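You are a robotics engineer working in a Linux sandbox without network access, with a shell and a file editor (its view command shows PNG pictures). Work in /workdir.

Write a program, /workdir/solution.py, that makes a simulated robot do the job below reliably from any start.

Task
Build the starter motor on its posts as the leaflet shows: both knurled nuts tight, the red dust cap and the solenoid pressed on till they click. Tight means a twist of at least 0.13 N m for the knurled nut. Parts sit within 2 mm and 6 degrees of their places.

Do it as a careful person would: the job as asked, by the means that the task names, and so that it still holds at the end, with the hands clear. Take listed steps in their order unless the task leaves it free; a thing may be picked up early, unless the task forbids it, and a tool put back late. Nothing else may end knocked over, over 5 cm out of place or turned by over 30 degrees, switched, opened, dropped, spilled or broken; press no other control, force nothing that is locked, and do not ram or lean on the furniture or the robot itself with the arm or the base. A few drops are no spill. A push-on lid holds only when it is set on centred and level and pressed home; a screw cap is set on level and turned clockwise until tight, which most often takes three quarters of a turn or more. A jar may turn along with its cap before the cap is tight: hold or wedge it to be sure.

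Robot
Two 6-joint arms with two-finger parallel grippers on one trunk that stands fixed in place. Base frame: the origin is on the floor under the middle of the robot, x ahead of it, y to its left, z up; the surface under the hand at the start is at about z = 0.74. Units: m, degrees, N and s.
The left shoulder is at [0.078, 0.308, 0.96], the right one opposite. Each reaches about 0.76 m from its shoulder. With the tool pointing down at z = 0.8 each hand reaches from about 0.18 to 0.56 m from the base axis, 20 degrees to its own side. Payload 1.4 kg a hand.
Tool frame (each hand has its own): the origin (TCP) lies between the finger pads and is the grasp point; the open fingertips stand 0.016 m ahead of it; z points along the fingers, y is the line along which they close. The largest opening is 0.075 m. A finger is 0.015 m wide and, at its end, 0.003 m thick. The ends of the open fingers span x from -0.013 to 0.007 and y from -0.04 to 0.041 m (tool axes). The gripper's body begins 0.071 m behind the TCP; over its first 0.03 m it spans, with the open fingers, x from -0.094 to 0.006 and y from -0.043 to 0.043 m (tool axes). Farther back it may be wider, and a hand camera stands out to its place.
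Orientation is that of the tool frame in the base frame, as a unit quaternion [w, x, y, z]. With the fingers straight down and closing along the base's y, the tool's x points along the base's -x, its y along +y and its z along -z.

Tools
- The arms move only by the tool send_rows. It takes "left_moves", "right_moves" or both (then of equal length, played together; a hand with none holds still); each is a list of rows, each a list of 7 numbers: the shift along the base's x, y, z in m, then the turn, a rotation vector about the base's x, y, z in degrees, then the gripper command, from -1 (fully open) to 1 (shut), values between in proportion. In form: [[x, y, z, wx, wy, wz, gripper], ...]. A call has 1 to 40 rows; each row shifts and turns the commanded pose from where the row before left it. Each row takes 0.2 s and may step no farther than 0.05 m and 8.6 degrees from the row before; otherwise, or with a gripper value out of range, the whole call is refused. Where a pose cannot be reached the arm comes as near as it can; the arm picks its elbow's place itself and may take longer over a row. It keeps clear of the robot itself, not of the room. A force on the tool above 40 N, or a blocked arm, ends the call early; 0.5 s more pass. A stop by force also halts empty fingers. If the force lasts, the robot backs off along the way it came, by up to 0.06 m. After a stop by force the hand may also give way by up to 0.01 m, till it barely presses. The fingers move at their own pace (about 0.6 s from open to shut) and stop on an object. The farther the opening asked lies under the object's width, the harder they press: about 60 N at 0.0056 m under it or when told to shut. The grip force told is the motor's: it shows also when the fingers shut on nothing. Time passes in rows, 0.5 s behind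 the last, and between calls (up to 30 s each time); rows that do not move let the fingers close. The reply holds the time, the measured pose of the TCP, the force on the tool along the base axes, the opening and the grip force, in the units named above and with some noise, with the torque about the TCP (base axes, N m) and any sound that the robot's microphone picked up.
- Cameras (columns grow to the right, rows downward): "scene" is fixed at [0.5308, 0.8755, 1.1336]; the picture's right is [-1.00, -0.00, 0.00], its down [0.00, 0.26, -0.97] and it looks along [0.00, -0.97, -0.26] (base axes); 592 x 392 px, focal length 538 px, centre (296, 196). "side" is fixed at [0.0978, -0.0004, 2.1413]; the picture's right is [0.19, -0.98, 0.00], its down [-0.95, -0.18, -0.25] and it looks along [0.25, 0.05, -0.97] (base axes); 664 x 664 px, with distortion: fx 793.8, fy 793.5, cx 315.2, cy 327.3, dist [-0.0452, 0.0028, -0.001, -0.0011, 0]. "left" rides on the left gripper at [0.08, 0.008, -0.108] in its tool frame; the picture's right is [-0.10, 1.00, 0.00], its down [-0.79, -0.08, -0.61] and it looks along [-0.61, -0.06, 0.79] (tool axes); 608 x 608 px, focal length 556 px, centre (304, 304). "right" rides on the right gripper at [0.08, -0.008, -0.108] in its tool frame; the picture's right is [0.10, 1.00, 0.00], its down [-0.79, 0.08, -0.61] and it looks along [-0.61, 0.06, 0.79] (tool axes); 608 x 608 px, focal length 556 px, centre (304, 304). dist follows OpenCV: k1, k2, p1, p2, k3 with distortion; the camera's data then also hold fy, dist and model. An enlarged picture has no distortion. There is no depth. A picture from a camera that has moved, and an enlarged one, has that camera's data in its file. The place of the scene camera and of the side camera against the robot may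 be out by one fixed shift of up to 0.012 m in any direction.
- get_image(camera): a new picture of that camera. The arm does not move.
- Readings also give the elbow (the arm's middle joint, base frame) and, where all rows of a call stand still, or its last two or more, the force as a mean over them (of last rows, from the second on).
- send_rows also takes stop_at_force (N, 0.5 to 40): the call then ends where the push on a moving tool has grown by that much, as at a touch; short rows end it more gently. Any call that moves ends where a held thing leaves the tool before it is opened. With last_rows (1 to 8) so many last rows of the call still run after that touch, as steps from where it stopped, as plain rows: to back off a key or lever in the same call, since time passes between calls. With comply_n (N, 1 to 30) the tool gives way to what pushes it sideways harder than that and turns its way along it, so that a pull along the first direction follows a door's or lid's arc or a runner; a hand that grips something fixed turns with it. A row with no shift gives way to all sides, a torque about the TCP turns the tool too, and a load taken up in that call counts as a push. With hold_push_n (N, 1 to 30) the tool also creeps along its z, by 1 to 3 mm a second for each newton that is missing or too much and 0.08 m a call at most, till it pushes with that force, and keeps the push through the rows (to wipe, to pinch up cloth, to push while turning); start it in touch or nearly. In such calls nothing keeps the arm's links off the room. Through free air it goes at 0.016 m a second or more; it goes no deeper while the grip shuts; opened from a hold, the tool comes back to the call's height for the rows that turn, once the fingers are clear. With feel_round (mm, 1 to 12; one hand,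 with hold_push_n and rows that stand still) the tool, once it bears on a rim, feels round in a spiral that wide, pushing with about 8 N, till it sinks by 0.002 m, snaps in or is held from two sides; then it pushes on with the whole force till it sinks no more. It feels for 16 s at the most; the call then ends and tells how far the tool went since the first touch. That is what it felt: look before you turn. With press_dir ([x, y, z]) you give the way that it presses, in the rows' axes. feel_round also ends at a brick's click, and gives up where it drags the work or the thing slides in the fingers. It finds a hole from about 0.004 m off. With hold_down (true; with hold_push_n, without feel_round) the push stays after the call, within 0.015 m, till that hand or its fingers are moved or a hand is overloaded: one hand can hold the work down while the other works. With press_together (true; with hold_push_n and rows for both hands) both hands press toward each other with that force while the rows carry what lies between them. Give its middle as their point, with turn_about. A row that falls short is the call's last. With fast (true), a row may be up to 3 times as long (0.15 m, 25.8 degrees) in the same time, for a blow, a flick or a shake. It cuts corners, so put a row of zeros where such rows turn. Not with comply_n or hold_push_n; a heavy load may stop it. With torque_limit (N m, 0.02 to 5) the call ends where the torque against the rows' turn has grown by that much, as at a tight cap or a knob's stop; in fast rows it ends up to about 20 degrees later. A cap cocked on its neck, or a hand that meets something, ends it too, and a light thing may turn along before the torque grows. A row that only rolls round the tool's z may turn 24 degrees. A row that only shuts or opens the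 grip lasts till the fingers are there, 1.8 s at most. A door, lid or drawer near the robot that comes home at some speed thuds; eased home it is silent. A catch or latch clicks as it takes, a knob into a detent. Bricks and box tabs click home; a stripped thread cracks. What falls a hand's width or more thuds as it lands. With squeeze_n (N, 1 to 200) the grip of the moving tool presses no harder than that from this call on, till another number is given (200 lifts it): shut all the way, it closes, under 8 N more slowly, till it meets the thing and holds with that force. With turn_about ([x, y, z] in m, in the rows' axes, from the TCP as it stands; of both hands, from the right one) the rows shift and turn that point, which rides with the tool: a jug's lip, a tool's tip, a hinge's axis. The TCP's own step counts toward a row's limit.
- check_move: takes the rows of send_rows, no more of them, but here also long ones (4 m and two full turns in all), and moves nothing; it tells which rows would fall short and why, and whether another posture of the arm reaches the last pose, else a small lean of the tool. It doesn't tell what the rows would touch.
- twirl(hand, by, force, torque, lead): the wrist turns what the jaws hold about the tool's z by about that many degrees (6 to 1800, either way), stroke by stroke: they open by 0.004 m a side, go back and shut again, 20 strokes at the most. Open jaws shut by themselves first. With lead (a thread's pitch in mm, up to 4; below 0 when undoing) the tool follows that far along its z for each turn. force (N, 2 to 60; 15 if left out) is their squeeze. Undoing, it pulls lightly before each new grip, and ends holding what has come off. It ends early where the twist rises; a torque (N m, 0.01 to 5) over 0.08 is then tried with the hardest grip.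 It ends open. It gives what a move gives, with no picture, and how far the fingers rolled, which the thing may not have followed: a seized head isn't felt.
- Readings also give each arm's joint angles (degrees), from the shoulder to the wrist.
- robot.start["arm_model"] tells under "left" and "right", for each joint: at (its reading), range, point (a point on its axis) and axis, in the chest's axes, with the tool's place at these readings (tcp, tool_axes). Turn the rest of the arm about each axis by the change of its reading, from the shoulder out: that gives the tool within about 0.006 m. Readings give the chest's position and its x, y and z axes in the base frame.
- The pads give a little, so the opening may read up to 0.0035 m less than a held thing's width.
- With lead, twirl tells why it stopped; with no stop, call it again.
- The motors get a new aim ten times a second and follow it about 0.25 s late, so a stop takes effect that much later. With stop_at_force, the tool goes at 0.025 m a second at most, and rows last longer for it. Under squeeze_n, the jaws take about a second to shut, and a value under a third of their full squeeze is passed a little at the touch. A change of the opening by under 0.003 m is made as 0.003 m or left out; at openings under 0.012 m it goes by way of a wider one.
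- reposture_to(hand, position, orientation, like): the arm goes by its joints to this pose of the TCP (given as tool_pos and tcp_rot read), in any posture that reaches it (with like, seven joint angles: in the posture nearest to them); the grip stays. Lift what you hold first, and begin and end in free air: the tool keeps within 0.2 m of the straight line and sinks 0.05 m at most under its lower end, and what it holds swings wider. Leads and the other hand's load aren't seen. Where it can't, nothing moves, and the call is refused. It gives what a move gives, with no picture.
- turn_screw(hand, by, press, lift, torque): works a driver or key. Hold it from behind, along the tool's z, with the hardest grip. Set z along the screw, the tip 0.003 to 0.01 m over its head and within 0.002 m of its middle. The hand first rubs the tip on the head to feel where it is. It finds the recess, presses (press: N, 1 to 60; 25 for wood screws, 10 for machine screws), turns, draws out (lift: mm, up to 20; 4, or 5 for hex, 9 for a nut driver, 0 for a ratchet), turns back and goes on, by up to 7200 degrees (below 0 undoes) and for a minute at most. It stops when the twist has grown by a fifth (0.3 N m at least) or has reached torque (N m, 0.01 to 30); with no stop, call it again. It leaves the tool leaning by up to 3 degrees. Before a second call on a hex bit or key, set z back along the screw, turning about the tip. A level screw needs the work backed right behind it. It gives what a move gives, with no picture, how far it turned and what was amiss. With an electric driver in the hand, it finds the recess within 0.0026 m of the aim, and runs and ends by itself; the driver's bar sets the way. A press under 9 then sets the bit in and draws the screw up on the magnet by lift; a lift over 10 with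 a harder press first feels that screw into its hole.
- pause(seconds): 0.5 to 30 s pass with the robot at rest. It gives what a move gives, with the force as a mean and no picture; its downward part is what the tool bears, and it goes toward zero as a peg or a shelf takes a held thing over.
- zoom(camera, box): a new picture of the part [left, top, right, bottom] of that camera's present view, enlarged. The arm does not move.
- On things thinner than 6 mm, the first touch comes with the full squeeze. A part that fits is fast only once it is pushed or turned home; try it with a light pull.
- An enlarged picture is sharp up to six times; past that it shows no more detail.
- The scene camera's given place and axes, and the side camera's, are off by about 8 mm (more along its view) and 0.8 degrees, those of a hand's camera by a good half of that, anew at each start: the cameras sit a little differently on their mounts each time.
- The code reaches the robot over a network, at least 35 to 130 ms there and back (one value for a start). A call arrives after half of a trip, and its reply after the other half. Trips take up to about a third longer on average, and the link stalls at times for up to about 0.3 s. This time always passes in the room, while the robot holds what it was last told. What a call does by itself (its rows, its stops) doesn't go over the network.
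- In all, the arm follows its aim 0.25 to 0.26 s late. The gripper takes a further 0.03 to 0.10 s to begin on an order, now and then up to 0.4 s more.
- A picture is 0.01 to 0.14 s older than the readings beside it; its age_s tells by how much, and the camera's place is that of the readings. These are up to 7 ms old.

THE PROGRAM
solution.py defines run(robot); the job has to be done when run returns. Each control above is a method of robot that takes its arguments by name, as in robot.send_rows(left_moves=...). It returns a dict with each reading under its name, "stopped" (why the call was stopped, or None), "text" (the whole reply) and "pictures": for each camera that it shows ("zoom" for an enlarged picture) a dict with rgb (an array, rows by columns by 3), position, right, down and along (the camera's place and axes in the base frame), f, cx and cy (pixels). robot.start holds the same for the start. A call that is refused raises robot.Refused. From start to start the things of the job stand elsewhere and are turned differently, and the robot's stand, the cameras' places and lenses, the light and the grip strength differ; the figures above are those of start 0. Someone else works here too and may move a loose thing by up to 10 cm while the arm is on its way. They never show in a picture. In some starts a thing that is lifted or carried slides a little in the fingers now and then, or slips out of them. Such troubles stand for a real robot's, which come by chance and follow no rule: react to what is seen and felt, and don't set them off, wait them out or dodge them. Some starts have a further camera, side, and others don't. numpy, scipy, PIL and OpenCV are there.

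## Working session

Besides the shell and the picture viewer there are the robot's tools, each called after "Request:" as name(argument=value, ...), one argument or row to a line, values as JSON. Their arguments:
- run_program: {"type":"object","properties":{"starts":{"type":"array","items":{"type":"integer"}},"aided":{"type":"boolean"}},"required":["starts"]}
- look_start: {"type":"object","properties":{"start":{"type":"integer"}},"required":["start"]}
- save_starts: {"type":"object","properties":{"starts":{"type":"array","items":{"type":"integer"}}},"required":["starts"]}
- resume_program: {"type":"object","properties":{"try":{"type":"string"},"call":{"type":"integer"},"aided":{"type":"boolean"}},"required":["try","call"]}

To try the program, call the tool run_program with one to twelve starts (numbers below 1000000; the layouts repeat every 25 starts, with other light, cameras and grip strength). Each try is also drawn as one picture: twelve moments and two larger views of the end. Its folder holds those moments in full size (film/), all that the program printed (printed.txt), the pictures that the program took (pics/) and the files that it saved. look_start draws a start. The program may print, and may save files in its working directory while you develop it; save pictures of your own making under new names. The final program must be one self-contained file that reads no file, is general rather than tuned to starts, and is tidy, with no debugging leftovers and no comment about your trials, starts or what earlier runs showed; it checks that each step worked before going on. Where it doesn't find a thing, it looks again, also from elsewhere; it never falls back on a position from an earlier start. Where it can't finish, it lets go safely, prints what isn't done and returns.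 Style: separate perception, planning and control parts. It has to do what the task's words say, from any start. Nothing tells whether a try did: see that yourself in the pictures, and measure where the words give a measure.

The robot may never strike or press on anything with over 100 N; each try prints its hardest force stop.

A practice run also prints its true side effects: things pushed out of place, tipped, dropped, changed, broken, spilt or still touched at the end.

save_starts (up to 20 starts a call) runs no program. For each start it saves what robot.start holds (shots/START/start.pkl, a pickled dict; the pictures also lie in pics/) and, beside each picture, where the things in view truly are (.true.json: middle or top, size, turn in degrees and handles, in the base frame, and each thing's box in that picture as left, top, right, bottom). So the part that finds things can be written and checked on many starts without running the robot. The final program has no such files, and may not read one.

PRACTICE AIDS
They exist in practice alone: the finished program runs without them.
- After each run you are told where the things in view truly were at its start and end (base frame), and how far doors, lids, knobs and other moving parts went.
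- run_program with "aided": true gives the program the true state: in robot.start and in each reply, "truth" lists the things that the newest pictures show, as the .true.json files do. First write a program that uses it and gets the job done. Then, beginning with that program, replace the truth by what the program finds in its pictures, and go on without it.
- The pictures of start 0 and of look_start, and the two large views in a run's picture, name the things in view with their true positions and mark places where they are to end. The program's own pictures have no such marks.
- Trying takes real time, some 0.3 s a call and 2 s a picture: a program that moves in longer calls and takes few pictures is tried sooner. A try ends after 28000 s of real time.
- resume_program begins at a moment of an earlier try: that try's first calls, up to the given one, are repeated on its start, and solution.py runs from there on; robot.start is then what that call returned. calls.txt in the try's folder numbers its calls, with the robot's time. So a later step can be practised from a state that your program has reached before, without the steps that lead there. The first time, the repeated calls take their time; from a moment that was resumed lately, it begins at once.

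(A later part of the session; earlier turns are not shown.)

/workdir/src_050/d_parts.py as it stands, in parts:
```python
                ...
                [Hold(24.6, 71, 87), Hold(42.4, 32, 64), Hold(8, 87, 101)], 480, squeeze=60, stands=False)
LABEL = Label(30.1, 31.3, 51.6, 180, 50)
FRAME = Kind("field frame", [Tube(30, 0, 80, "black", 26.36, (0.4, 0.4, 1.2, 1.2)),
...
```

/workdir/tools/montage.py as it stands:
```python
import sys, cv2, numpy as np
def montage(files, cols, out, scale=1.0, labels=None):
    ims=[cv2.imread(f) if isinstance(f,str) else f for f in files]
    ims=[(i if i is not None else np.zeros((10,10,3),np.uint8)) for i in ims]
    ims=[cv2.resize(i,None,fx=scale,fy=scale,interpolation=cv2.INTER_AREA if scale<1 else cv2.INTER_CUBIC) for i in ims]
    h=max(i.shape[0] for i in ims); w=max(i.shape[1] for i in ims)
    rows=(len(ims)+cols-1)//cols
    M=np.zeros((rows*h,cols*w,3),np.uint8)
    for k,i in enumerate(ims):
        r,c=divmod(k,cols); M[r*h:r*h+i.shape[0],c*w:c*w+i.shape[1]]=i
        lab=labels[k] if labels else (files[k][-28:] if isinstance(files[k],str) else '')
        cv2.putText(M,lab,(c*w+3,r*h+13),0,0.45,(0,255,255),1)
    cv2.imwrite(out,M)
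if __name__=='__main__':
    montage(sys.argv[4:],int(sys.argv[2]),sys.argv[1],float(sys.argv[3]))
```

View /workdir/scratch/o.png

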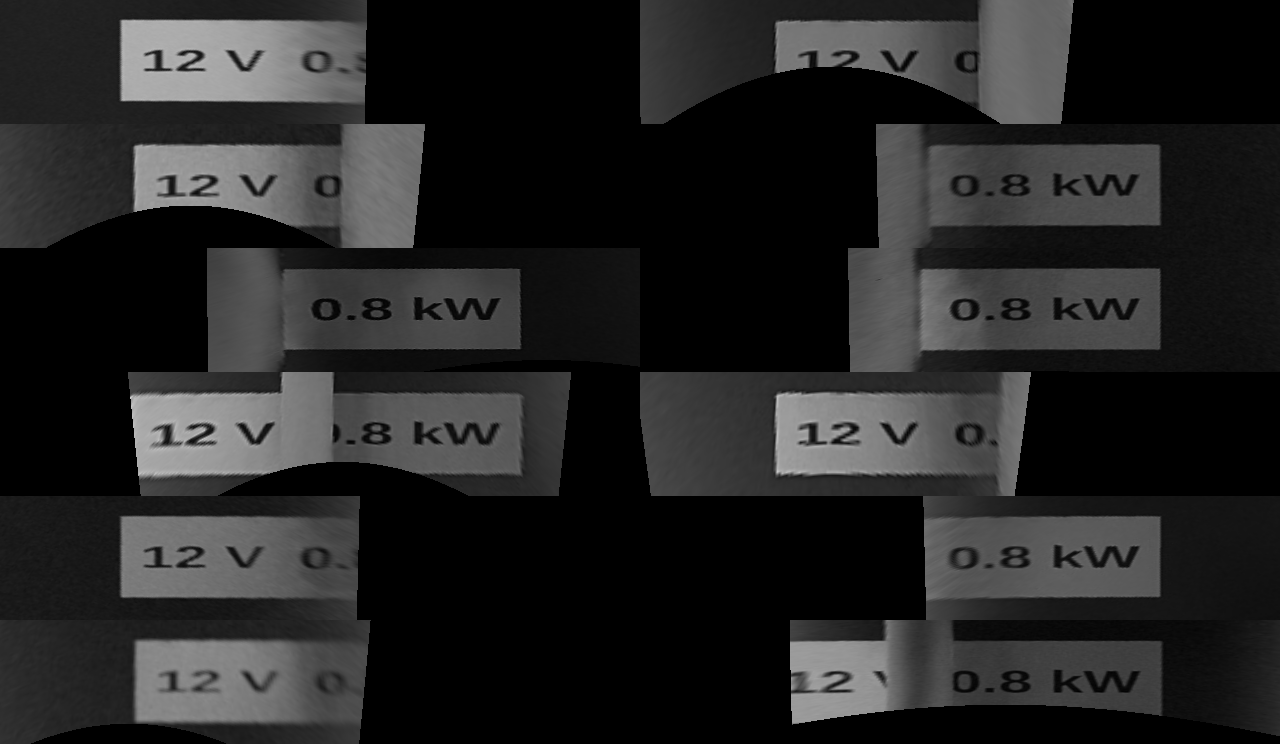

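```bash
cd /workdir; sed -i 's/LABEL = Label(30.1, 31.3, 51.6, 180, 50)/LABEL = Label(30.1, 31.3, 51.6, 180, 48.25)/' src/d_parts.py; grep -n "^LABEL" src/d_parts.py; rm -rf src_052; cp -r src src_052; python3 tools/build.py solution_052.py; python3 tools/lint.py solution_052.py; cp solution_052.py solution.py; python3 -c "import solution; print('ok')"; diff solution_050.py solution_052.py
```

```text
110:LABEL = Label(30.1, 31.3, 51.6, 180, 48.25)
4162 lines; longest 156
unused local __init__ layer 1808
unused local check hand 2433
unused local check group 2433
unused local goes_in depth 3788
ok
616c616
< LABEL = Label(30.1, 31.3, 51.6, 180, 50)
---
> LABEL = Label(30.1, 31.3, 51.6, 180, 48.25)
1257,1263d1256
< def balance_of(views):
<     """The colour cast and brightness of a camera, from pictures that show much of the board."""
<     pixels = np.vstack([tints(view)[::2, ::2].reshape(-1, 3) for view in views])
<     pixels = pixels[pixels[:, 2] > np.percentile(pixels[:, 2], 90) - 0.8]
<     return np.median(pixels[pixels[:, 1] - pixels[:, 0] > 0.22], 0) - np.float32([*PAINTS["board"][:2], 0])
< 
< 
1297a1291,1301
> def balance_of(views, bench):
>     """The colour cast and brightness of a camera, from the tint that some of its views give the board."""
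>     shares = np.array(list(itertools.product(np.linspace(-0.9, 0.9, 30), repeat=2)))
>     points, colours = apply(bench, BOARD_MIDDLE + shares * BOARD_HALF @ np.eye(2, 3)), []
>     for view in views:
>         shown = look_up(open_map(view, [(HOUSING, bench)]), view, points) > 0.5
>         columns, rows = (view.project(points[shown]) / SHRINK).astype(int).T
>         colours.append(tints(view)[rows, columns])
>     return np.median(np.vstack(colours), 0) - np.float32([*PAINTS["board"][:2], 0])
> 
> 
1754c1758,1759
<     blue = ((top[..., 2] / top[..., 0] > 1.25) & (top[..., 1] > 55)).astype(np.float32)
---
>     blueness = top[..., 2] / top[..., 0] * (top[..., 1] > 55)
>     blue = (blueness > min(1.25, 0.88 * np.percentile(blueness, 90))).astype(np.float32)
3278c3283
<             sight.balances[hand] = balance_of(views)
---
>             sight.balances[hand] = balance_of(views, self.world.bench)
```

Request:
run_program(
  starts=[92,93,94,95,97,99,101,103,104,106,109,111],
)

```text
start 92: the program ran to its end; ended at 1617 s after 1027 calls; force stops 0; side effects: none; picture: runs/052_start92/film.png
truly, at the start (base frame, m): pinion drive middle [0.507, -0.236, 0.761], turned -142.0 degrees; shift fork middle [0.508, 0.075, 0.76], turned -134.0 degrees; ring gear middle [0.247, 0.135, 0.76], turned 154.0 degrees; planet carrier middle [0.562, 0.206, 0.773], turned 115.0 degrees; planet gear middle [0.41, -0.132, 0.756], turned 37.0 degrees; planet gear middle [0.592, -0.138, 0.744], turned 9.0 degrees; planet gear middle [0.35, -0.092, 0.756], turned -54.0 degrees; gear cover plate middle [0.27, 0.423, 0.746], turned -130.0 degrees; starter armature middle [0.303, 0.247, 0.803], turned -78.0 degrees; field frame middle [0.537, 0.316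, 0.792], turned -157.0 degrees; brush plate middle [0.433, 0.203, 0.759], turned -96.0 degrees; end bracket middle [0.428, 0.396, 0.752], turned -80.0 degrees; solenoid plunger middle [0.585, 0.026, 0.762], turned 136.0 degrees; return spring middle [0.232, -0.072, 0.751], turned -121.0 degrees; knurled nut middle [0.269, -0.043, 0.758], turned 58.0 degrees; knurled nut middle [0.225, 0.207, 0.746], turned -106.0 degrees
truly, at the end (base frame, m): pinion drive middle [0.377, 0.105, 0.785], turned -77.0 degrees; shift fork middle [0.377, 0.077, 0.807], turned -90.0 degrees; ring gear middle [0.377, 0.105, 0.817], turned 52.0 degrees; planet carrier middle [0.377, 0.105, 0.79], turned 151.0 degrees; planet gear middle [0.39, 0.105, 0.819], turned -111.0 degrees; planet gear middle [0.37, 0.093, 0.819], turned 54.0 degrees; planet gear middle [0.37, 0.116, 0.819], turned -39.0 degrees; gear cover plate middle [0.377, 0.105, 0.83], turned -97.0 degrees; starter armature middle [0.377, 0.105, 0.866], turned -79.0 degrees; field frame middle [0.377, 0.105, 0.856], turned -90.0 degrees; brush plate middle [0.377, 0.105, 0.899], turned -90.0 degrees; end bracket middle [0.377, 0.104, 0.91], turned -90.0 degrees; solenoid plunger middle [0.377, 0.047, 0.829], turned -180.0 degrees; return spring middle [0.377, 0.046, 0.852], turned 118.0 degrees; knurled nut middle [0.415, 0.105, 0.918], turned 76.0 degrees; knurled nut middle [0.339, 0.105, 0.917], turned -157.0 degrees
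Trying again, since a move was cut short.
Trying again, since a move was cut short.
Trying again, since the grip has missed the planet gear.
Trying again, since the gear cover plate has left the hand.
Trying again, since the solenoid has left the hand.
The starter motor is built.

start 93: the program ran to its end; ended at 1390 s after 945 calls; force stops 0; side effects: none; picture: runs/052_start93/film.png
truly, at the start (base frame, m): pinion drive middle [0.576, -0.208, 0.761], turned -88.0 degrees; shift fork middle [0.579, -0.017, 0.752], turned -34.0 degrees; ring gear middle [0.422, 0.317, 0.75], turned -90.0 degrees; planet carrier middle [0.507, 0.106, 0.785], turned 91.0 degrees; planet gear middle [0.461, -0.184, 0.756], turned -46.0 degrees; planet gear middle [0.574, -0.315, 0.744], turned -153.0 degrees; planet gear middle [0.228, -0.086, 0.744], turned -20.0 degrees; gear cover plate middle [0.288, 0.084, 0.758], turned 19.0 degrees; starter armature middle [0.569, 0.066, 0.791], turned -4.0 degrees; field frame middle [0.583, 0.275, 0.78], turned -150.0 degrees; brush plate middle [0.404, 0.125, 0.759], turned -90.0 degrees; end bracket middle [0.397, 0.218, 0.764], turned -90.0 degrees; solenoid plunger middle [0.506, -0.251, 0.774], turned -143.0 degrees; return spring middle [0.337, -0.284, 0.763], turned 24.0 degrees; knurled nut middle [0.626, -0.098, 0.746], turned -179.0 degrees; knurled nut middle [0.297, -0.324, 0.746], turned -31.0 degrees
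truly, at the end (base frame, m): pinion drive middle [0.377, 0.005, 0.785], turned -38.0 degrees; shift fork middle [0.376, -0.022, 0.807], turned -91.0 degrees; ring gear middle [0.376, 0.005, 0.817], turned 31.0 degrees; planet carrier middle [0.377, 0.005, 0.79], turned 32.0 degrees; planet gear middle [0.369, 0.016, 0.819], turned -6.0 degrees; planet gear middle [0.39, 0.005, 0.819], turned -141.0 degrees; planet gear middle [0.37, -0.007, 0.819], turned -143.0 degrees; gear cover plate middle [0.376, 0.005, 0.83], turned -21.0 degrees; starter armature middle [0.376, 0.005, 0.866], turned -3.0 degrees; field frame middle [0.376, 0.005, 0.856], turned -90.0 degrees; brush plate middle [0.376, 0.004, 0.899], turned -90.0 degrees; end bracket middle [0.376, 0.004, 0.91], turned -90.0 degrees; solenoid plunger middle [0.376, -0.054, 0.829], turned -86.0 degrees; return spring middle [0.376, -0.053, 0.852], turned -24.0 degrees; knurled nut middle [0.339, 0.005, 0.917], turned 146.0 degrees; knurled nut middle [0.415, 0.005, 0.918], turned -9.0 degrees
The starter motor is built.

start 94: the program ran to its end; ended at 800 s after 308 calls; force stops 0; side effects: none; picture: runs/052_start94/film.png
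truly, at the start (base frame, m): pinion drive middle [0.633, -0.072, 0.761], turned 130.0 degrees; shift fork middle [0.569, 0.035, 0.76], turned 174.0 degrees; ring gear middle [0.28, 0.27, 0.756], turned 151.0 degrees; planet carrier middle [0.643, 0.188, 0.773], turned 94.0 degrees; planet gear middle [0.638, -0.169, 0.744], turned 138.0 degrees; planet gear middle [0.284, -0.108, 0.744], turned -158.0 degrees; planet gear middle [0.281, 0.115, 0.744], turned -178.0 degrees; gear cover plate middle [0.353, -0.083, 0.758], turned 170.0 degrees; starter armature middle [0.51, 0.351, 0.791], turned -179.0 degrees; field frame middle [0.569, 0.115, 0.792], turned 100.0 degrees; brush plate middle [0.408, 0.139, 0.759], turned -101.0 degrees; end bracket middle [0.447, 0.268, 0.764], turned -90.0 degrees; solenoid plunger middle [0.632, -0.214, 0.762], turned 78.0 degrees; return spring middle [0.36, -0.263, 0.751], turned -6.0 degrees; knurled nut middle [0.386, -0.23, 0.758], turned 1.0 degrees; knurled nut middle [0.265, 0.184, 0.746], turned -132.0 degrees
truly, at the end (base frame, m): pinion drive middle [0.633, -0.072, 0.761], turned 130.0 degrees; shift fork middle [0.569, 0.035, 0.76], turned 174.0 degrees; ring gear middle [0.28, 0.27, 0.756], turned 151.0 degrees; planet carrier middle [0.643, 0.188, 0.773], turned 94.0 degrees; planet gear middle [0.638, -0.169, 0.744], turned 138.0 degrees; planet gear middle [0.284, -0.108, 0.744], turned -158.0 degrees; planet gear middle [0.281, 0.115, 0.744], turned -178.0 degrees; gear cover plate middle [0.353, -0.083, 0.758], turned 170.0 degrees; starter armature middle [0.51, 0.351, 0.791], turned -179.0 degrees; field frame middle [0.569, 0.115, 0.792], turned 100.0 degrees; brush plate middle [0.408, 0.139,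 0.759], turned -101.0 degrees; end bracket middle [0.447, 0.268, 0.764], turned -90.0 degrees; solenoid plunger middle [0.632, -0.214, 0.762], turned 78.0 degrees; return spring middle [0.36, -0.263, 0.751], turned -6.0 degrees; knurled nut middle [0.386, -0.23, 0.758], turned 1.0 degrees; knurled nut middle [0.265, 0.184, 0.746], turned -132.0 degrees
Trying again, since the pinion drive can't be found.
Trying again, since the pinion drive can't be found.
Trying again, since the pinion drive can't be found.
Trying again, since the pinion drive can't be found.
Trying again, since the pinion drive can't be found.
Trying again, since the pinion drive can't be found.
Stopped, since the pinion drive could not be put in its place. Not done: fit the pinion drive, fit the shift fork, fit the ring gear, fit the planet carrier, fit the planet gear, fit the planet gear, fit the planet gear, fit the gear cover plate, fit the armature, fit the field frame, fit the brush plate, fit the end bracket, fit the dust cap, fit the knurled nut, fit the knurled nut, fit the solenoid plunger, fit the return spring, fit the solenoid, tighten the nuts.

start 95: the program ran to its end; ended at 1671 s after 1012 calls; force stops 0; side effects: none; picture: runs/052_start95/film.png
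truly, at the start (base frame, m): pinion drive middle [0.261, 0.004, 0.773], turned 180.0 degrees; shift fork middle [0.571, -0.032, 0.752], turned 76.0 degrees; ring gear middle [0.262, 0.082, 0.762], turned -121.0 degrees; planet carrier middle [0.24, -0.111, 0.773], turned -111.0 degrees; planet gear middle [0.579, 0.202, 0.744], turned -79.0 degrees; planet gear middle [0.334, -0.293, 0.744], turned -91.0 degrees; planet gear middle [0.457, 0.129, 0.756], turned 130.0 degrees; gear cover plate middle [0.247, 0.212, 0.756], turned 19.0 degrees; starter armature middle [0.567, -0.12, 0.791], turned -106.0 degrees; field frame middle [0.581, 0.259, 0.786], turned -2.0 degrees; brush plate middle [0.388, 0.207, 0.759], turned 81.0 degrees; end bracket middle [0.416, 0.364, 0.752], turned -70.0 degrees; solenoid plunger middle [0.236, -0.043, 0.762], turned 34.0 degrees; return spring middle [0.573, 0.092, 0.751], turned 99.0 degrees; knurled nut middle [0.495, -0.268, 0.746], turned 120.0 degrees; knurled nut middle [0.292, -0.284, 0.746], turned -8.0 degrees
truly, at the end (base frame, m): pinion drive middle [0.377, 0.055, 0.785], turned -165.0 degrees; shift fork middle [0.377, 0.028, 0.807], turned -90.0 degrees; ring gear middle [0.377, 0.055, 0.817], turned 45.0 degrees; planet carrier middle [0.377, 0.055, 0.79], turned -90.0 degrees; planet gear middle [0.371, 0.043, 0.819], turned -48.0 degrees; planet gear middle [0.37, 0.067, 0.819], turned -37.0 degrees; planet gear middle [0.391, 0.055, 0.819], turned -23.0 degrees; gear cover plate middle [0.378, 0.055, 0.83], turned 87.0 degrees; starter armature middle [0.378, 0.055, 0.866], turned -105.0 degrees; field frame middle [0.377, 0.055, 0.856], turned -91.0 degrees; brush plate middle [0.377, 0.055, 0.899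], turned 90.0 degrees; end bracket middle [0.378, 0.055, 0.91], turned -90.0 degrees; solenoid plunger middle [0.377, -0.003, 0.829], turned -107.0 degrees; return spring middle [0.378, -0.003, 0.852], turned 132.0 degrees; knurled nut middle [0.339, 0.055, 0.917], turned 129.0 degrees; knurled nut middle [0.415, 0.055, 0.918], turned 14.0 degrees
Trying again, since the planet carrier has left the hand.
Trying again, since the planet gear is not where it was.
Trying again, since the hand has met something.
Trying again, since the solenoid has left the hand.
The starter motor is built.

start 97: the program ran to its end; ended at 1789 s after 1088 calls; force stops 0; side effects: none; picture: runs/052_start97/film.png
truly, at the start (base frame, m): pinion drive middle [0.424, -0.181, 0.773], turned 47.0 degrees; shift fork middle [0.575, 0.258, 0.76], turned -160.0 degrees; ring gear middle [0.346, 0.273, 0.762], turned -73.0 degrees; planet carrier middle [0.275, -0.049, 0.773], turned -66.0 degrees; planet gear middle [0.6, -0.225, 0.744], turned -98.0 degrees; planet gear middle [0.542, 0.195, 0.756], turned -125.0 degrees; planet gear middle [0.31, -0.226, 0.744], turned 102.0 degrees; gear cover plate middle [0.297, 0.052, 0.757], turned -116.0 degrees; starter armature middle [0.319, 0.153, 0.803], turned 80.0 degrees; field frame middle [0.656, 0.364, 0.77], turned 110.0 degrees; brush plate middle [0.438, 0.257, 0.759], turned -60.0 degrees; end bracket middle [0.445, 0.391, 0.758], turned 31.0 degrees; solenoid plunger middle [0.484, -0.164, 0.774], turned -159.0 degrees; return spring middle [0.323, -0.181, 0.763], turned 160.0 degrees; knurled nut middle [0.274, -0.141, 0.746], turned -47.0 degrees; knurled nut middle [0.263, 0.121, 0.746], turned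 167.0 degrees
truly, at the end (base frame, m): pinion drive middle [0.427, 0.105, 0.785], turned 121.0 degrees; shift fork middle [0.427, 0.077, 0.807], turned -90.0 degrees; ring gear middle [0.427, 0.105, 0.817], turned 68.0 degrees; planet carrier middle [0.427, 0.105, 0.79], turned 29.0 degrees; planet gear middle [0.42, 0.093, 0.819], turned -58.0 degrees; planet gear middle [0.421, 0.117, 0.819], turned 66.0 degrees; planet gear middle [0.44, 0.105, 0.819], turned 36.0 degrees; gear cover plate middle [0.427, 0.105, 0.83], turned -30.0 degrees; starter armature middle [0.427, 0.105, 0.866], turned 170.0 degrees; field frame middle [0.427, 0.105, 0.856], turned -90.0 degrees; brush plate middle [0.427, 0.105, 0.899], turned -91.0 degrees; end bracket middle [0.427, 0.105, 0.91], turned -90.0 degrees; solenoid plunger middle [0.427, 0.047, 0.829], turned -124.0 degrees; return spring middle [0.426, 0.047, 0.852], turned 145.0 degrees; knurled nut middle [0.389, 0.105, 0.917], turned -167.0 degrees; knurled nut middle [0.465, 0.105, 0.918], turned 103.0 degrees
Trying again, since the grip has missed the planet gear.
Trying again, since the planet gear lies too deep in the hand.
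Trying again, since the field frame lies otherwise than was planned for.
Trying again, since the knurled nut is not where it was.
Trying again, since the return spring has shifted in the hand.
Trying again, since the solenoid lies otherwise than was planned for.
The starter motor is built.

start 99: the program ran to its end; ended at 889 s after 415 calls; force stops 0; side effects: none; picture: runs/052_start99/film.png
truly, at the start (base frame, m): pinion drive middle [0.604, -0.378, 0.761], turned 161.0 degrees; shift fork middle [0.66, 0.065, 0.757], turned -63.0 degrees; ring gear middle [0.361, 0.177, 0.762], turned -104.0 degrees; planet carrier middle [0.316, 0.003, 0.773], turned -178.0 degrees; planet gear middle [0.31, -0.064, 0.744], turned 125.0 degrees; planet gear middle [0.348, -0.321, 0.747], turned -90.0 degrees; planet gear middle [0.379, -0.045, 0.756], turned -111.0 degrees; gear cover plate middle [0.38, -0.208, 0.758], turned -32.0 degrees; starter armature middle [0.518, 0.258, 0.791], turned 35.0 degrees; field frame middle [0.643, 0.157, 0.792], turned 37.0 degrees; brush plate middle [0.502, 0.043, 0.759], turned 139.0 degrees; end bracket middle [0.497, 0.168, 0.764], turned -90.0 degrees; solenoid plunger middle [0.683, -0.108, 0.751], turned -90.0 degrees; return spring middle [0.41, -0.35, 0.751], turned 155.0 degrees; knurled nut middle [0.424, -0.298, 0.758], turned 104.0 degrees; knurled nut middle [0.7, -0.207, 0.746], turned -65.0 degrees
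truly, at the end (base frame, m): pinion drive middle [0.477, -0.045, 0.785], turned -105.0 degrees; shift fork middle [0.674, 0.072, 0.749], turned -94.0 degrees; ring gear middle [0.361, 0.177, 0.762], turned -104.0 degrees; planet carrier middle [0.316, 0.003, 0.773], turned -178.0 degrees; planet gear middle [0.31, -0.064, 0.744], turned 125.0 degrees; planet gear middle [0.348, -0.321, 0.747], turned -90.0 degrees; planet gear middle [0.379, -0.045, 0.756], turned -111.0 degrees; gear cover plate middle [0.38, -0.208, 0.758], turned -32.0 degrees; starter armature middle [0.518, 0.258, 0.791], turned 35.0 degrees; field frame middle [0.643, 0.157, 0.792], turned 37.0 degrees; brush plate middle [0.502, 0.043, 0.759], turned 139.0 degrees; end bracket middle [0.497, 0.168, 0.764], turned -90.0 degrees; solenoid plunger middle [0.683, -0.108, 0.751], turned -90.0 degrees; return spring middle [0.41, -0.35, 0.751], turned 155.0 degrees; knurled nut middle [0.424, -0.298, 0.758], turned 104.0 degrees; knurled nut middle [0.7, -0.207, 0.746], turned -65.0 degrees
Trying again, since the grip has missed the shift fork.
Trying again, since the shift fork is not where it was.
Trying again, since the shift fork can't be found.
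Trying again, since the shift fork is not where it was.
Trying again, since the shift fork can't be gripped where it seems to lie.
Trying again, since the shift fork can't be gripped where it seems to lie.
Trying again, since the shift fork can't be found.
Trying again, since the shift fork can't be found.
Stopped, since the shift fork could not be put in its place. Not done: fit the shift fork, fit the ring gear, fit the planet carrier, fit the planet gear, fit the planet gear, fit the planet gear, fit the gear cover plate, fit the armature, fit the field frame, fit the brush plate, fit the end bracket, fit the dust cap, fit the knurled nut, fit the knurled nut, fit the solenoid plunger, fit the return spring, fit the solenoid, tighten the nuts.

start 101: the program ran to its end; ended at 1622 s after 1096 calls; force stops 0; side effects: none; picture: runs/052_start101/film.png
truly, at the start (base frame, m): pinion drive middle [0.481, -0.22, 0.773], turned 127.0 degrees; shift fork middle [0.557, 0.219, 0.76], turned 133.0 degrees; ring gear middle [0.329, 0.314, 0.75], turned -25.0 degrees; planet carrier middle [0.453, -0.318, 0.753], turned -165.0 degrees; planet gear middle [0.558, -0.277, 0.756], turned -31.0 degrees; planet gear middle [0.614, -0.178, 0.747], turned -90.0 degrees; planet gear middle [0.544, -0.238, 0.756], turned 28.0 degrees; gear cover plate middle [0.511, 0.336, 0.746], turned -177.0 degrees; starter armature middle [0.626, -0.011, 0.791], turned -21.0 degrees; field frame middle [0.631, 0.083, 0.786], turned 178.0 degrees; brush plate middle [0.415, 0.101, 0.759], turned -88.0 degrees; end bracket middle [0.389, 0.22, 0.764], turned 89.0 degrees; solenoid plunger middle [0.274, -0.272, 0.762], turned 109.0 degrees; return spring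 middle [0.517, -0.174, 0.763], turned 177.0 degrees; knurled nut middle [0.638, -0.268, 0.746], turned 7.0 degrees; knurled nut middle [0.309, 0.032, 0.758], turned 48.0 degrees
truly, at the end (base frame, m): pinion drive middle [0.427, 0.005, 0.785], turned 83.0 degrees; shift fork middle [0.428, -0.022, 0.807], turned -89.0 degrees; ring gear middle [0.427, 0.005, 0.817], turned 131.0 degrees; planet carrier middle [0.427, 0.005, 0.79], turned 29.0 degrees; planet gear middle [0.421, 0.017, 0.819], turned -9.0 degrees; planet gear middle [0.42, -0.007, 0.819], turned -84.0 degrees; planet gear middle [0.441, 0.005, 0.819], turned -142.0 degrees; gear cover plate middle [0.427, 0.005, 0.83], turned 91.0 degrees; starter armature middle [0.427, 0.004, 0.866], turned -9.0 degrees; field frame middle [0.427, 0.005, 0.856], turned -90.0 degrees; brush plate middle [0.428, 0.004, 0.899], turned -90.0 degrees; end bracket middle [0.428, 0.004, 0.91], turned 90.0 degrees; solenoid plunger middle [0.427, -0.053, 0.829], turned 59.0 degrees; return spring middle [0.428, -0.053, 0.852], turned -164.0 degrees; knurled nut middle [0.465, 0.005, 0.918], turned 14.0 degrees; knurled nut middle [0.389, 0.005, 0.917], turned 24.0 degrees
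Trying again, since there is no clear way.
Trying again, since a move was cut short.
Trying again, since the planet gear lies too deep in the hand.
Trying again, since the hand has met something.
Trying again, since the grip has missed the nut.
The starter motor is built.

start 103: the program ran to its end; ended at 1598 s after 1038 calls; force stops 0; side effects: none; picture: runs/052_start103/film.png
truly, at the start (base frame, m): pinion drive middle [0.605, -0.15, 0.761], turned 96.0 degrees; shift fork middle [0.368, 0.008, 0.76], turned -118.0 degrees; ring gear middle [0.333, 0.411, 0.762], turned -19.0 degrees; planet carrier middle [0.424, -0.084, 0.785], turned 11.0 degrees; planet gear middle [0.512, 0.011, 0.756], turned 44.0 degrees; planet gear middle [0.584, 0.112, 0.756], turned -120.0 degrees; planet gear middle [0.53, -0.072, 0.756], turned 30.0 degrees; gear cover plate middle [0.284, 0.059, 0.753], turned -3.0 degrees; starter armature middle [0.271, 0.21, 0.791], turned -61.0 degrees; field frame middle [0.634, 0.336, 0.786], turned -169.0 degrees; brush plate middle [0.46, 0.26, 0.759], turned -126.0 degrees; end bracket middle [0.451, 0.402, 0.764], turned -148.0 degrees; solenoid plunger middle [0.653, -0.05, 0.762], turned 147.0 degrees; return spring middle [0.627, 0.233, 0.746], turned -87.0 degrees; knurled nut middle [0.337, -0.164, 0.746], turned -53.0 degrees; knurled nut middle [0.305, -0.11, 0.758], turned 39.0 degrees
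truly, at the end (base frame, m): pinion drive middle [0.427, 0.155, 0.785], turned 154.0 degrees; shift fork middle [0.428, 0.127, 0.807], turned -89.0 degrees; ring gear middle [0.427, 0.155, 0.817], turned -6.0 degrees; planet carrier middle [0.427, 0.155, 0.79], turned 30.0 degrees; planet gear middle [0.42, 0.167, 0.819], turned 131.0 degrees; planet gear middle [0.42, 0.143, 0.819], turned 147.0 degrees; planet gear middle [0.44, 0.155, 0.819], turned 66.0 degrees; gear cover plate middle [0.427, 0.155, 0.83], turned -87.0 degrees; starter armature middle [0.427, 0.155, 0.866], turned -20.0 degrees; field frame middle [0.427, 0.155, 0.856], turned -89.0 degrees; brush plate middle [0.427, 0.155, 0.899], turned -180.0 degrees; end bracket middle [0.427, 0.154, 0.91], turned 90.0 degrees; solenoid plunger middle [0.427, 0.097, 0.829], turned 177.0 degrees; return spring middle [0.427, 0.097, 0.852], turned 150.0 degrees; knurled nut middle [0.465, 0.155, 0.918], turned -10.0 degrees; knurled nut middle [0.389, 0.155, 0.917], turned 16.0 degrees
Trying again, since the pinion drive is not where it was.
Trying again, since the planet gear has left the hand.
Trying again, since the planet gear has left the hand.
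The starter motor is built.

start 104: the program ran to its end; ended at 1660 s after 1076 calls; force stops 0; side effects: none; picture: runs/052_start104/film.png
truly, at the start (base frame, m): pinion drive middle [0.642, 0.116, 0.761], turned -151.0 degrees; shift fork middle [0.262, 0.194, 0.748], turned -111.0 degrees; ring gear middle [0.277, 0.296, 0.756], turned -75.0 degrees; planet carrier middle [0.553, -0.292, 0.773], turned 41.0 degrees; planet gear middle [0.278, 0.018, 0.744], turned 139.0 degrees; planet gear middle [0.325, -0.051, 0.756], turned -47.0 degrees; planet gear middle [0.38, -0.315, 0.744], turned 133.0 degrees; gear cover plate middle [0.339, 0.131, 0.758], turned -177.0 degrees; starter armature middle [0.531, 0.155, 0.803], turned -126.0 degrees; field frame middle [0.542, 0.3, 0.792], turned 83.0 degrees; brush plate middle [0.439, 0.159, 0.759], turned -68.0 degrees; end bracket middle [0.447, 0.268, 0.764], turned -90.0 degrees; solenoid plunger middle [0.27, -0.126, 0.762], turned -64.0 degrees; return spring middle [0.364, -0.142, 0.763], turned 93.0 degrees; knurled nut middle [0.435, -0.166, 0.758], turned -176.0 degrees; knurled nut middle [0.282, 0.118, 0.746], turned 59.0 degrees
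truly, at the end (base frame, m): pinion drive middle [0.427, 0.055, 0.785], turned -119.0 degrees; shift fork middle [0.426, 0.028, 0.807], turned -90.0 degrees; ring gear middle [0.427, 0.055, 0.817], turned 10.0 degrees; planet carrier middle [0.427, 0.055, 0.79], turned 150.0 degrees; planet gear middle [0.42, 0.043, 0.819], turned -44.0 degrees; planet gear middle [0.44, 0.055, 0.819], turned -23.0 degrees; planet gear middle [0.42, 0.067, 0.819], turned 41.0 degrees; gear cover plate middle [0.427, 0.055, 0.83], turned -141.0 degrees; starter armature middle [0.427, 0.055, 0.866], turned -119.0 degrees; field frame middle [0.427, 0.055, 0.856], turned -90.0 degrees; brush plate middle [0.427, 0.055, 0.899], turned -90.0 degrees; end bracket middle [0.427, 0.055, 0.91], turned -90.0 degrees; solenoid plunger middle [0.427, -0.003, 0.829], turned -86.0 degrees; return spring middle [0.426, -0.003, 0.852], turned 126.0 degrees; knurled nut middle [0.465, 0.055, 0.918], turned -155.0 degrees; knurled nut middle [0.389, 0.055, 0.917], turned 108.0 degrees
Trying again, since the planet gear has shifted in the hand.
Trying again, since the field frame lies otherwise than was planned for.
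The starter motor is built.

start 106: the program ran to its end; ended at 1701 s after 1046 calls; force stops 0; side effects: none; picture: runs/052_start106/film.png
truly, at the start (base frame, m): pinion drive middle [0.323, 0.106, 0.773], turned 101.0 degrees; shift fork middle [0.598, 0.141, 0.76], turned -90.0 degrees; ring gear middle [0.313, 0.412, 0.75], turned -41.0 degrees; planet carrier middle [0.469, -0.218, 0.753], turned -149.0 degrees; planet gear middle [0.336, 0.162, 0.756], turned -157.0 degrees; planet gear middle [0.532, 0.049, 0.756], turned 87.0 degrees; planet gear middle [0.397, -0.141, 0.756], turned -29.0 degrees; gear cover plate middle [0.377, 0.293, 0.758], turned -161.0 degrees; starter armature middle [0.434, -0.019, 0.803], turned 15.0 degrees; field frame middle [0.271, 0.32, 0.786], turned 128.0 degrees; brush plate middle [0.454, 0.225, 0.759], turned -90.0 degrees; end bracket middle [0.607, 0.27, 0.763], turned -142.0 degrees; solenoid plunger middle [0.652, -0.138, 0.762], turned 80.0 degrees; return spring middle [0.373, 0.177, 0.763], turned 156.0 degrees; knurled nut middle [0.565, -0.147, 0.758], turned 162.0 degrees; knurled nut middle [0.324, -0.2, 0.748], turned -4.0 degrees
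truly, at the end (base frame, m): pinion drive middle [0.427, 0.105, 0.785], turned 26.0 degrees; shift fork middle [0.427, 0.077, 0.807], turned -90.0 degrees; ring gear middle [0.428, 0.105, 0.817], turned -21.0 degrees; planet carrier middle [0.428, 0.105, 0.79], turned 30.0 degrees; planet gear middle [0.441, 0.105, 0.819], turned 73.0 degrees; planet gear middle [0.421, 0.117, 0.819], turned 98.0 degrees; gear cover plate middle [0.428, 0.105, 0.83], turned 144.0 degrees; starter armature middle [0.428, 0.105, 0.866], turned 55.0 degrees; field frame middle [0.428, 0.105, 0.856], turned -90.0 degrees; brush plate middle [0.428, 0.105, 0.899], turned -90.0 degrees; end bracket middle [0.428, 0.104, 0.91], turned -90.0 degrees; solenoid plunger middle [0.427, 0.047, 0.829], turned 122.0 degrees; return spring middle [0.428, 0.047, 0.852], turned 169.0 degrees; knurled nut middle [0.465, 0.105, 0.918], turned 171.0 degrees; knurled nut middle [0.389, 0.105, 0.917], turned 142.0 degrees; dust cap middle [0.428, 0.104, 0.919], turned 136.0 degrees
Trying again, since the grip has missed the pinion drive.
Trying again, since the pinion drive has shifted in the hand.
Trying again, since the hand has met something.
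Trying again, since the planet gear lies too deep in the hand.
Trying again, since the grip has missed the planet gear.
Trying again, since the planet gear has shifted in the hand.
The starter motor is built.

start 109: the program ran to its end; ended at 1619 s after 1037 calls; force stops 0; side effects: none; picture: runs/052_start109/film.png
truly, at the start (base frame, m): pinion drive middle [0.44, -0.28, 0.757], turned -172.0 degrees; shift fork middle [0.283, 0.04, 0.748], turned -81.0 degrees; ring gear middle [0.311, 0.327, 0.758], turned 43.0 degrees; planet carrier middle [0.627, 0.148, 0.773], turned -94.0 degrees; planet gear middle [0.587, -0.008, 0.756], turned 106.0 degrees; planet gear middle [0.259, -0.168, 0.744], turned 63.0 degrees; planet gear middle [0.624, -0.082, 0.744], turned -121.0 degrees; gear cover plate middle [0.292, -0.055, 0.754], turned -75.0 degrees; starter armature middle [0.304, 0.197, 0.803], turned 89.0 degrees; field frame middle [0.548, 0.073, 0.792], turned -61.0 degrees; brush plate middle [0.454, 0.175, 0.759], turned -90.0 degrees; end bracket middle [0.447, 0.268, 0.764], turned -90.0 degrees; solenoid plunger middle [0.271, -0.198, 0.751], turned -178.0 degrees; return spring middle [0.656, -0.118, 0.751], turned -84.0 degrees; knurled nut middle [0.368, -0.268, 0.746], turned -61.0 degrees; knurled nut middle [0.666, -0.051, 0.746], turned -86.0 degrees
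truly, at the end (base frame, m): pinion drive middle [0.427, 0.055, 0.785], turned -15.0 degrees; shift fork middle [0.427, 0.028, 0.807], turned -90.0 degrees; ring gear middle [0.427, 0.055, 0.817], turned -131.0 degrees; planet carrier middle [0.427, 0.055, 0.79], turned -88.0 degrees; planet gear middle [0.421, 0.043, 0.819], turned 85.0 degrees; planet gear middle [0.44, 0.056, 0.819], turned -81.0 degrees; planet gear middle [0.42, 0.067, 0.819], turned 98.0 degrees; gear cover plate middle [0.427, 0.055, 0.83], turned -1.0 degrees; starter armature middle [0.427, 0.055, 0.866], turned 98.0 degrees; field frame middle [0.427, 0.055, 0.856], turned -90.0 degrees; brush plate middle [0.427, 0.055, 0.899], turned -90.0 degrees; end bracket middle [0.427, 0.055, 0.91], turned -90.0 degrees; solenoid plunger middle [0.427, -0.003, 0.829], turned -153.0 degrees; return spring middle [0.427, -0.002, 0.852], turned -50.0 degrees; knurled nut middle [0.389, 0.055, 0.917], turned -102.0 degrees; knurled nut middle [0.465, 0.055, 0.918], turned -100.0 degrees
Trying again, since the planet gear has left the hand.
The starter motor is built.

start 111: the program ran to its end; ended at 1318 s after 895 calls; force stops 0; side effects: none; picture: runs/052_start111/film.png
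truly, at the start (base frame, m): pinion drive middle [0.62, 0.011, 0.761], turned 60.0 degrees; shift fork middle [0.316, -0.089, 0.76], turned -118.0 degrees; ring gear middle [0.34, 0.206, 0.762], turned 61.0 degrees; planet carrier middle [0.543, -0.044, 0.785], turned 72.0 degrees; planet gear middle [0.277, 0.045, 0.744], turned -5.0 degrees; planet gear middle [0.277, -0.315, 0.744], turned 89.0 degrees; planet gear middle [0.348, -0.243, 0.756], turned -8.0 degrees; gear cover plate middle [0.361, 0.088, 0.758], turned 13.0 degrees; starter armature middle [0.521, 0.253, 0.791], turned -79.0 degrees; field frame middle [0.621, 0.199, 0.786], turned 54.0 degrees; brush plate middle [0.454, 0.075, 0.759], turned -90.0 degrees; end bracket middle [0.447, 0.168, 0.764], turned -90.0 degrees; solenoid plunger middle [0.524, 0.035, 0.774], turned -162.0 degrees; return spring middle [0.281, -0.203, 0.751], turned -172.0 degrees; knurled nut middle [0.448, -0.176, 0.758], turned 55.0 degrees; knurled nut middle [0.6, -0.261, 0.758], turned -36.0 degrees
truly, at the end (base frame, m): pinion drive middle [0.427, -0.045, 0.785], turned 14.0 degrees; shift fork middle [0.428, -0.073, 0.807], turned -90.0 degrees; ring gear middle [0.427, -0.045, 0.817], turned 111.0 degrees; planet carrier middle [0.427, -0.045, 0.79], turned 31.0 degrees; planet gear middle [0.42, -0.033, 0.819], turned 65.0 degrees; planet gear middle [0.42, -0.057, 0.819], turned 39.0 degrees; planet gear middle [0.441, -0.045, 0.819], turned 83.0 degrees; gear cover plate middle [0.427, -0.045, 0.83], turned -44.0 degrees; starter armature middle [0.427, -0.045, 0.866], turned -93.0 degrees; field frame middle [0.427, -0.045, 0.856], turned -91.0 degrees; brush plate middle [0.428, -0.045, 0.899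], turned -90.0 degrees; end bracket middle [0.427, -0.045, 0.91], turned -90.0 degrees; solenoid plunger middle [0.427, -0.103, 0.829], turned -85.0 degrees; return spring middle [0.427, -0.103, 0.852], turned 149.0 degrees; knurled nut middle [0.389, -0.045, 0.917], turned 37.0 degrees; knurled nut middle [0.465, -0.045, 0.918], turned -42.0 degrees
Trying again, since the solenoid has left the hand.
The starter motor is built.
```

Request:
save_starts(
  starts=[94,99],
)

```text
shots/94: start.pkl, pics/000_scene.true.json, pics/000_right.true.json, pics/000_left.true.json, pics/000_side.true.json
shots/99: start.pkl, pics/000_scene.true.json, pics/000_right.true.json, pics/000_left.true.json, pics/000_side.true.json
```

```bash
cd /workdir; cd runs/052_start94/pics; ls *.png | tr '\n' ' ' | cut -c1-900; python3 /workdir/tools/montage.py /workdir/scratch/o.png 5 0.5 $(ls *.png | sed -n '5,24p')
```

```text
000_left.png 000_right.png 000_scene.png 000_side.png 003_left.png 006_left.png 008_left.png 012_right.png 015_right.png 017_right.png 020_right.png 023_left.png 026_left.png 028_left.png 031_left.png 033_left.png 037_right.png 040_right.png 042_right.png 045_right.png 049_left.png 051_left.png 054_left.png 057_left.png 059_left.png 062_left.png 065_left.png 067_left.png 071_right.png 075_zoom.png 077_zoom.png 079_zoom.png 082_zoom.png 086_left.png 087_zoom.png 089_left.png 091_left.png 094_left.png 096_left.png 098_left.png 102_right.png 104_right.png 106_right.png 108_right.png 110_right.png 113_right.png 115_right.png 117_right.png 120_right.png 122_right.png 125_left.png 129_left.png 130_zoom.png 132_left.png 134_left.png 136_left.png 139_left.png 142_right.png 144_right.png 146_right.png 148_right.png 150_right.png 154_left.png 156_left.png 158_left.png 161_left.png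 163_zoom.png 165
```

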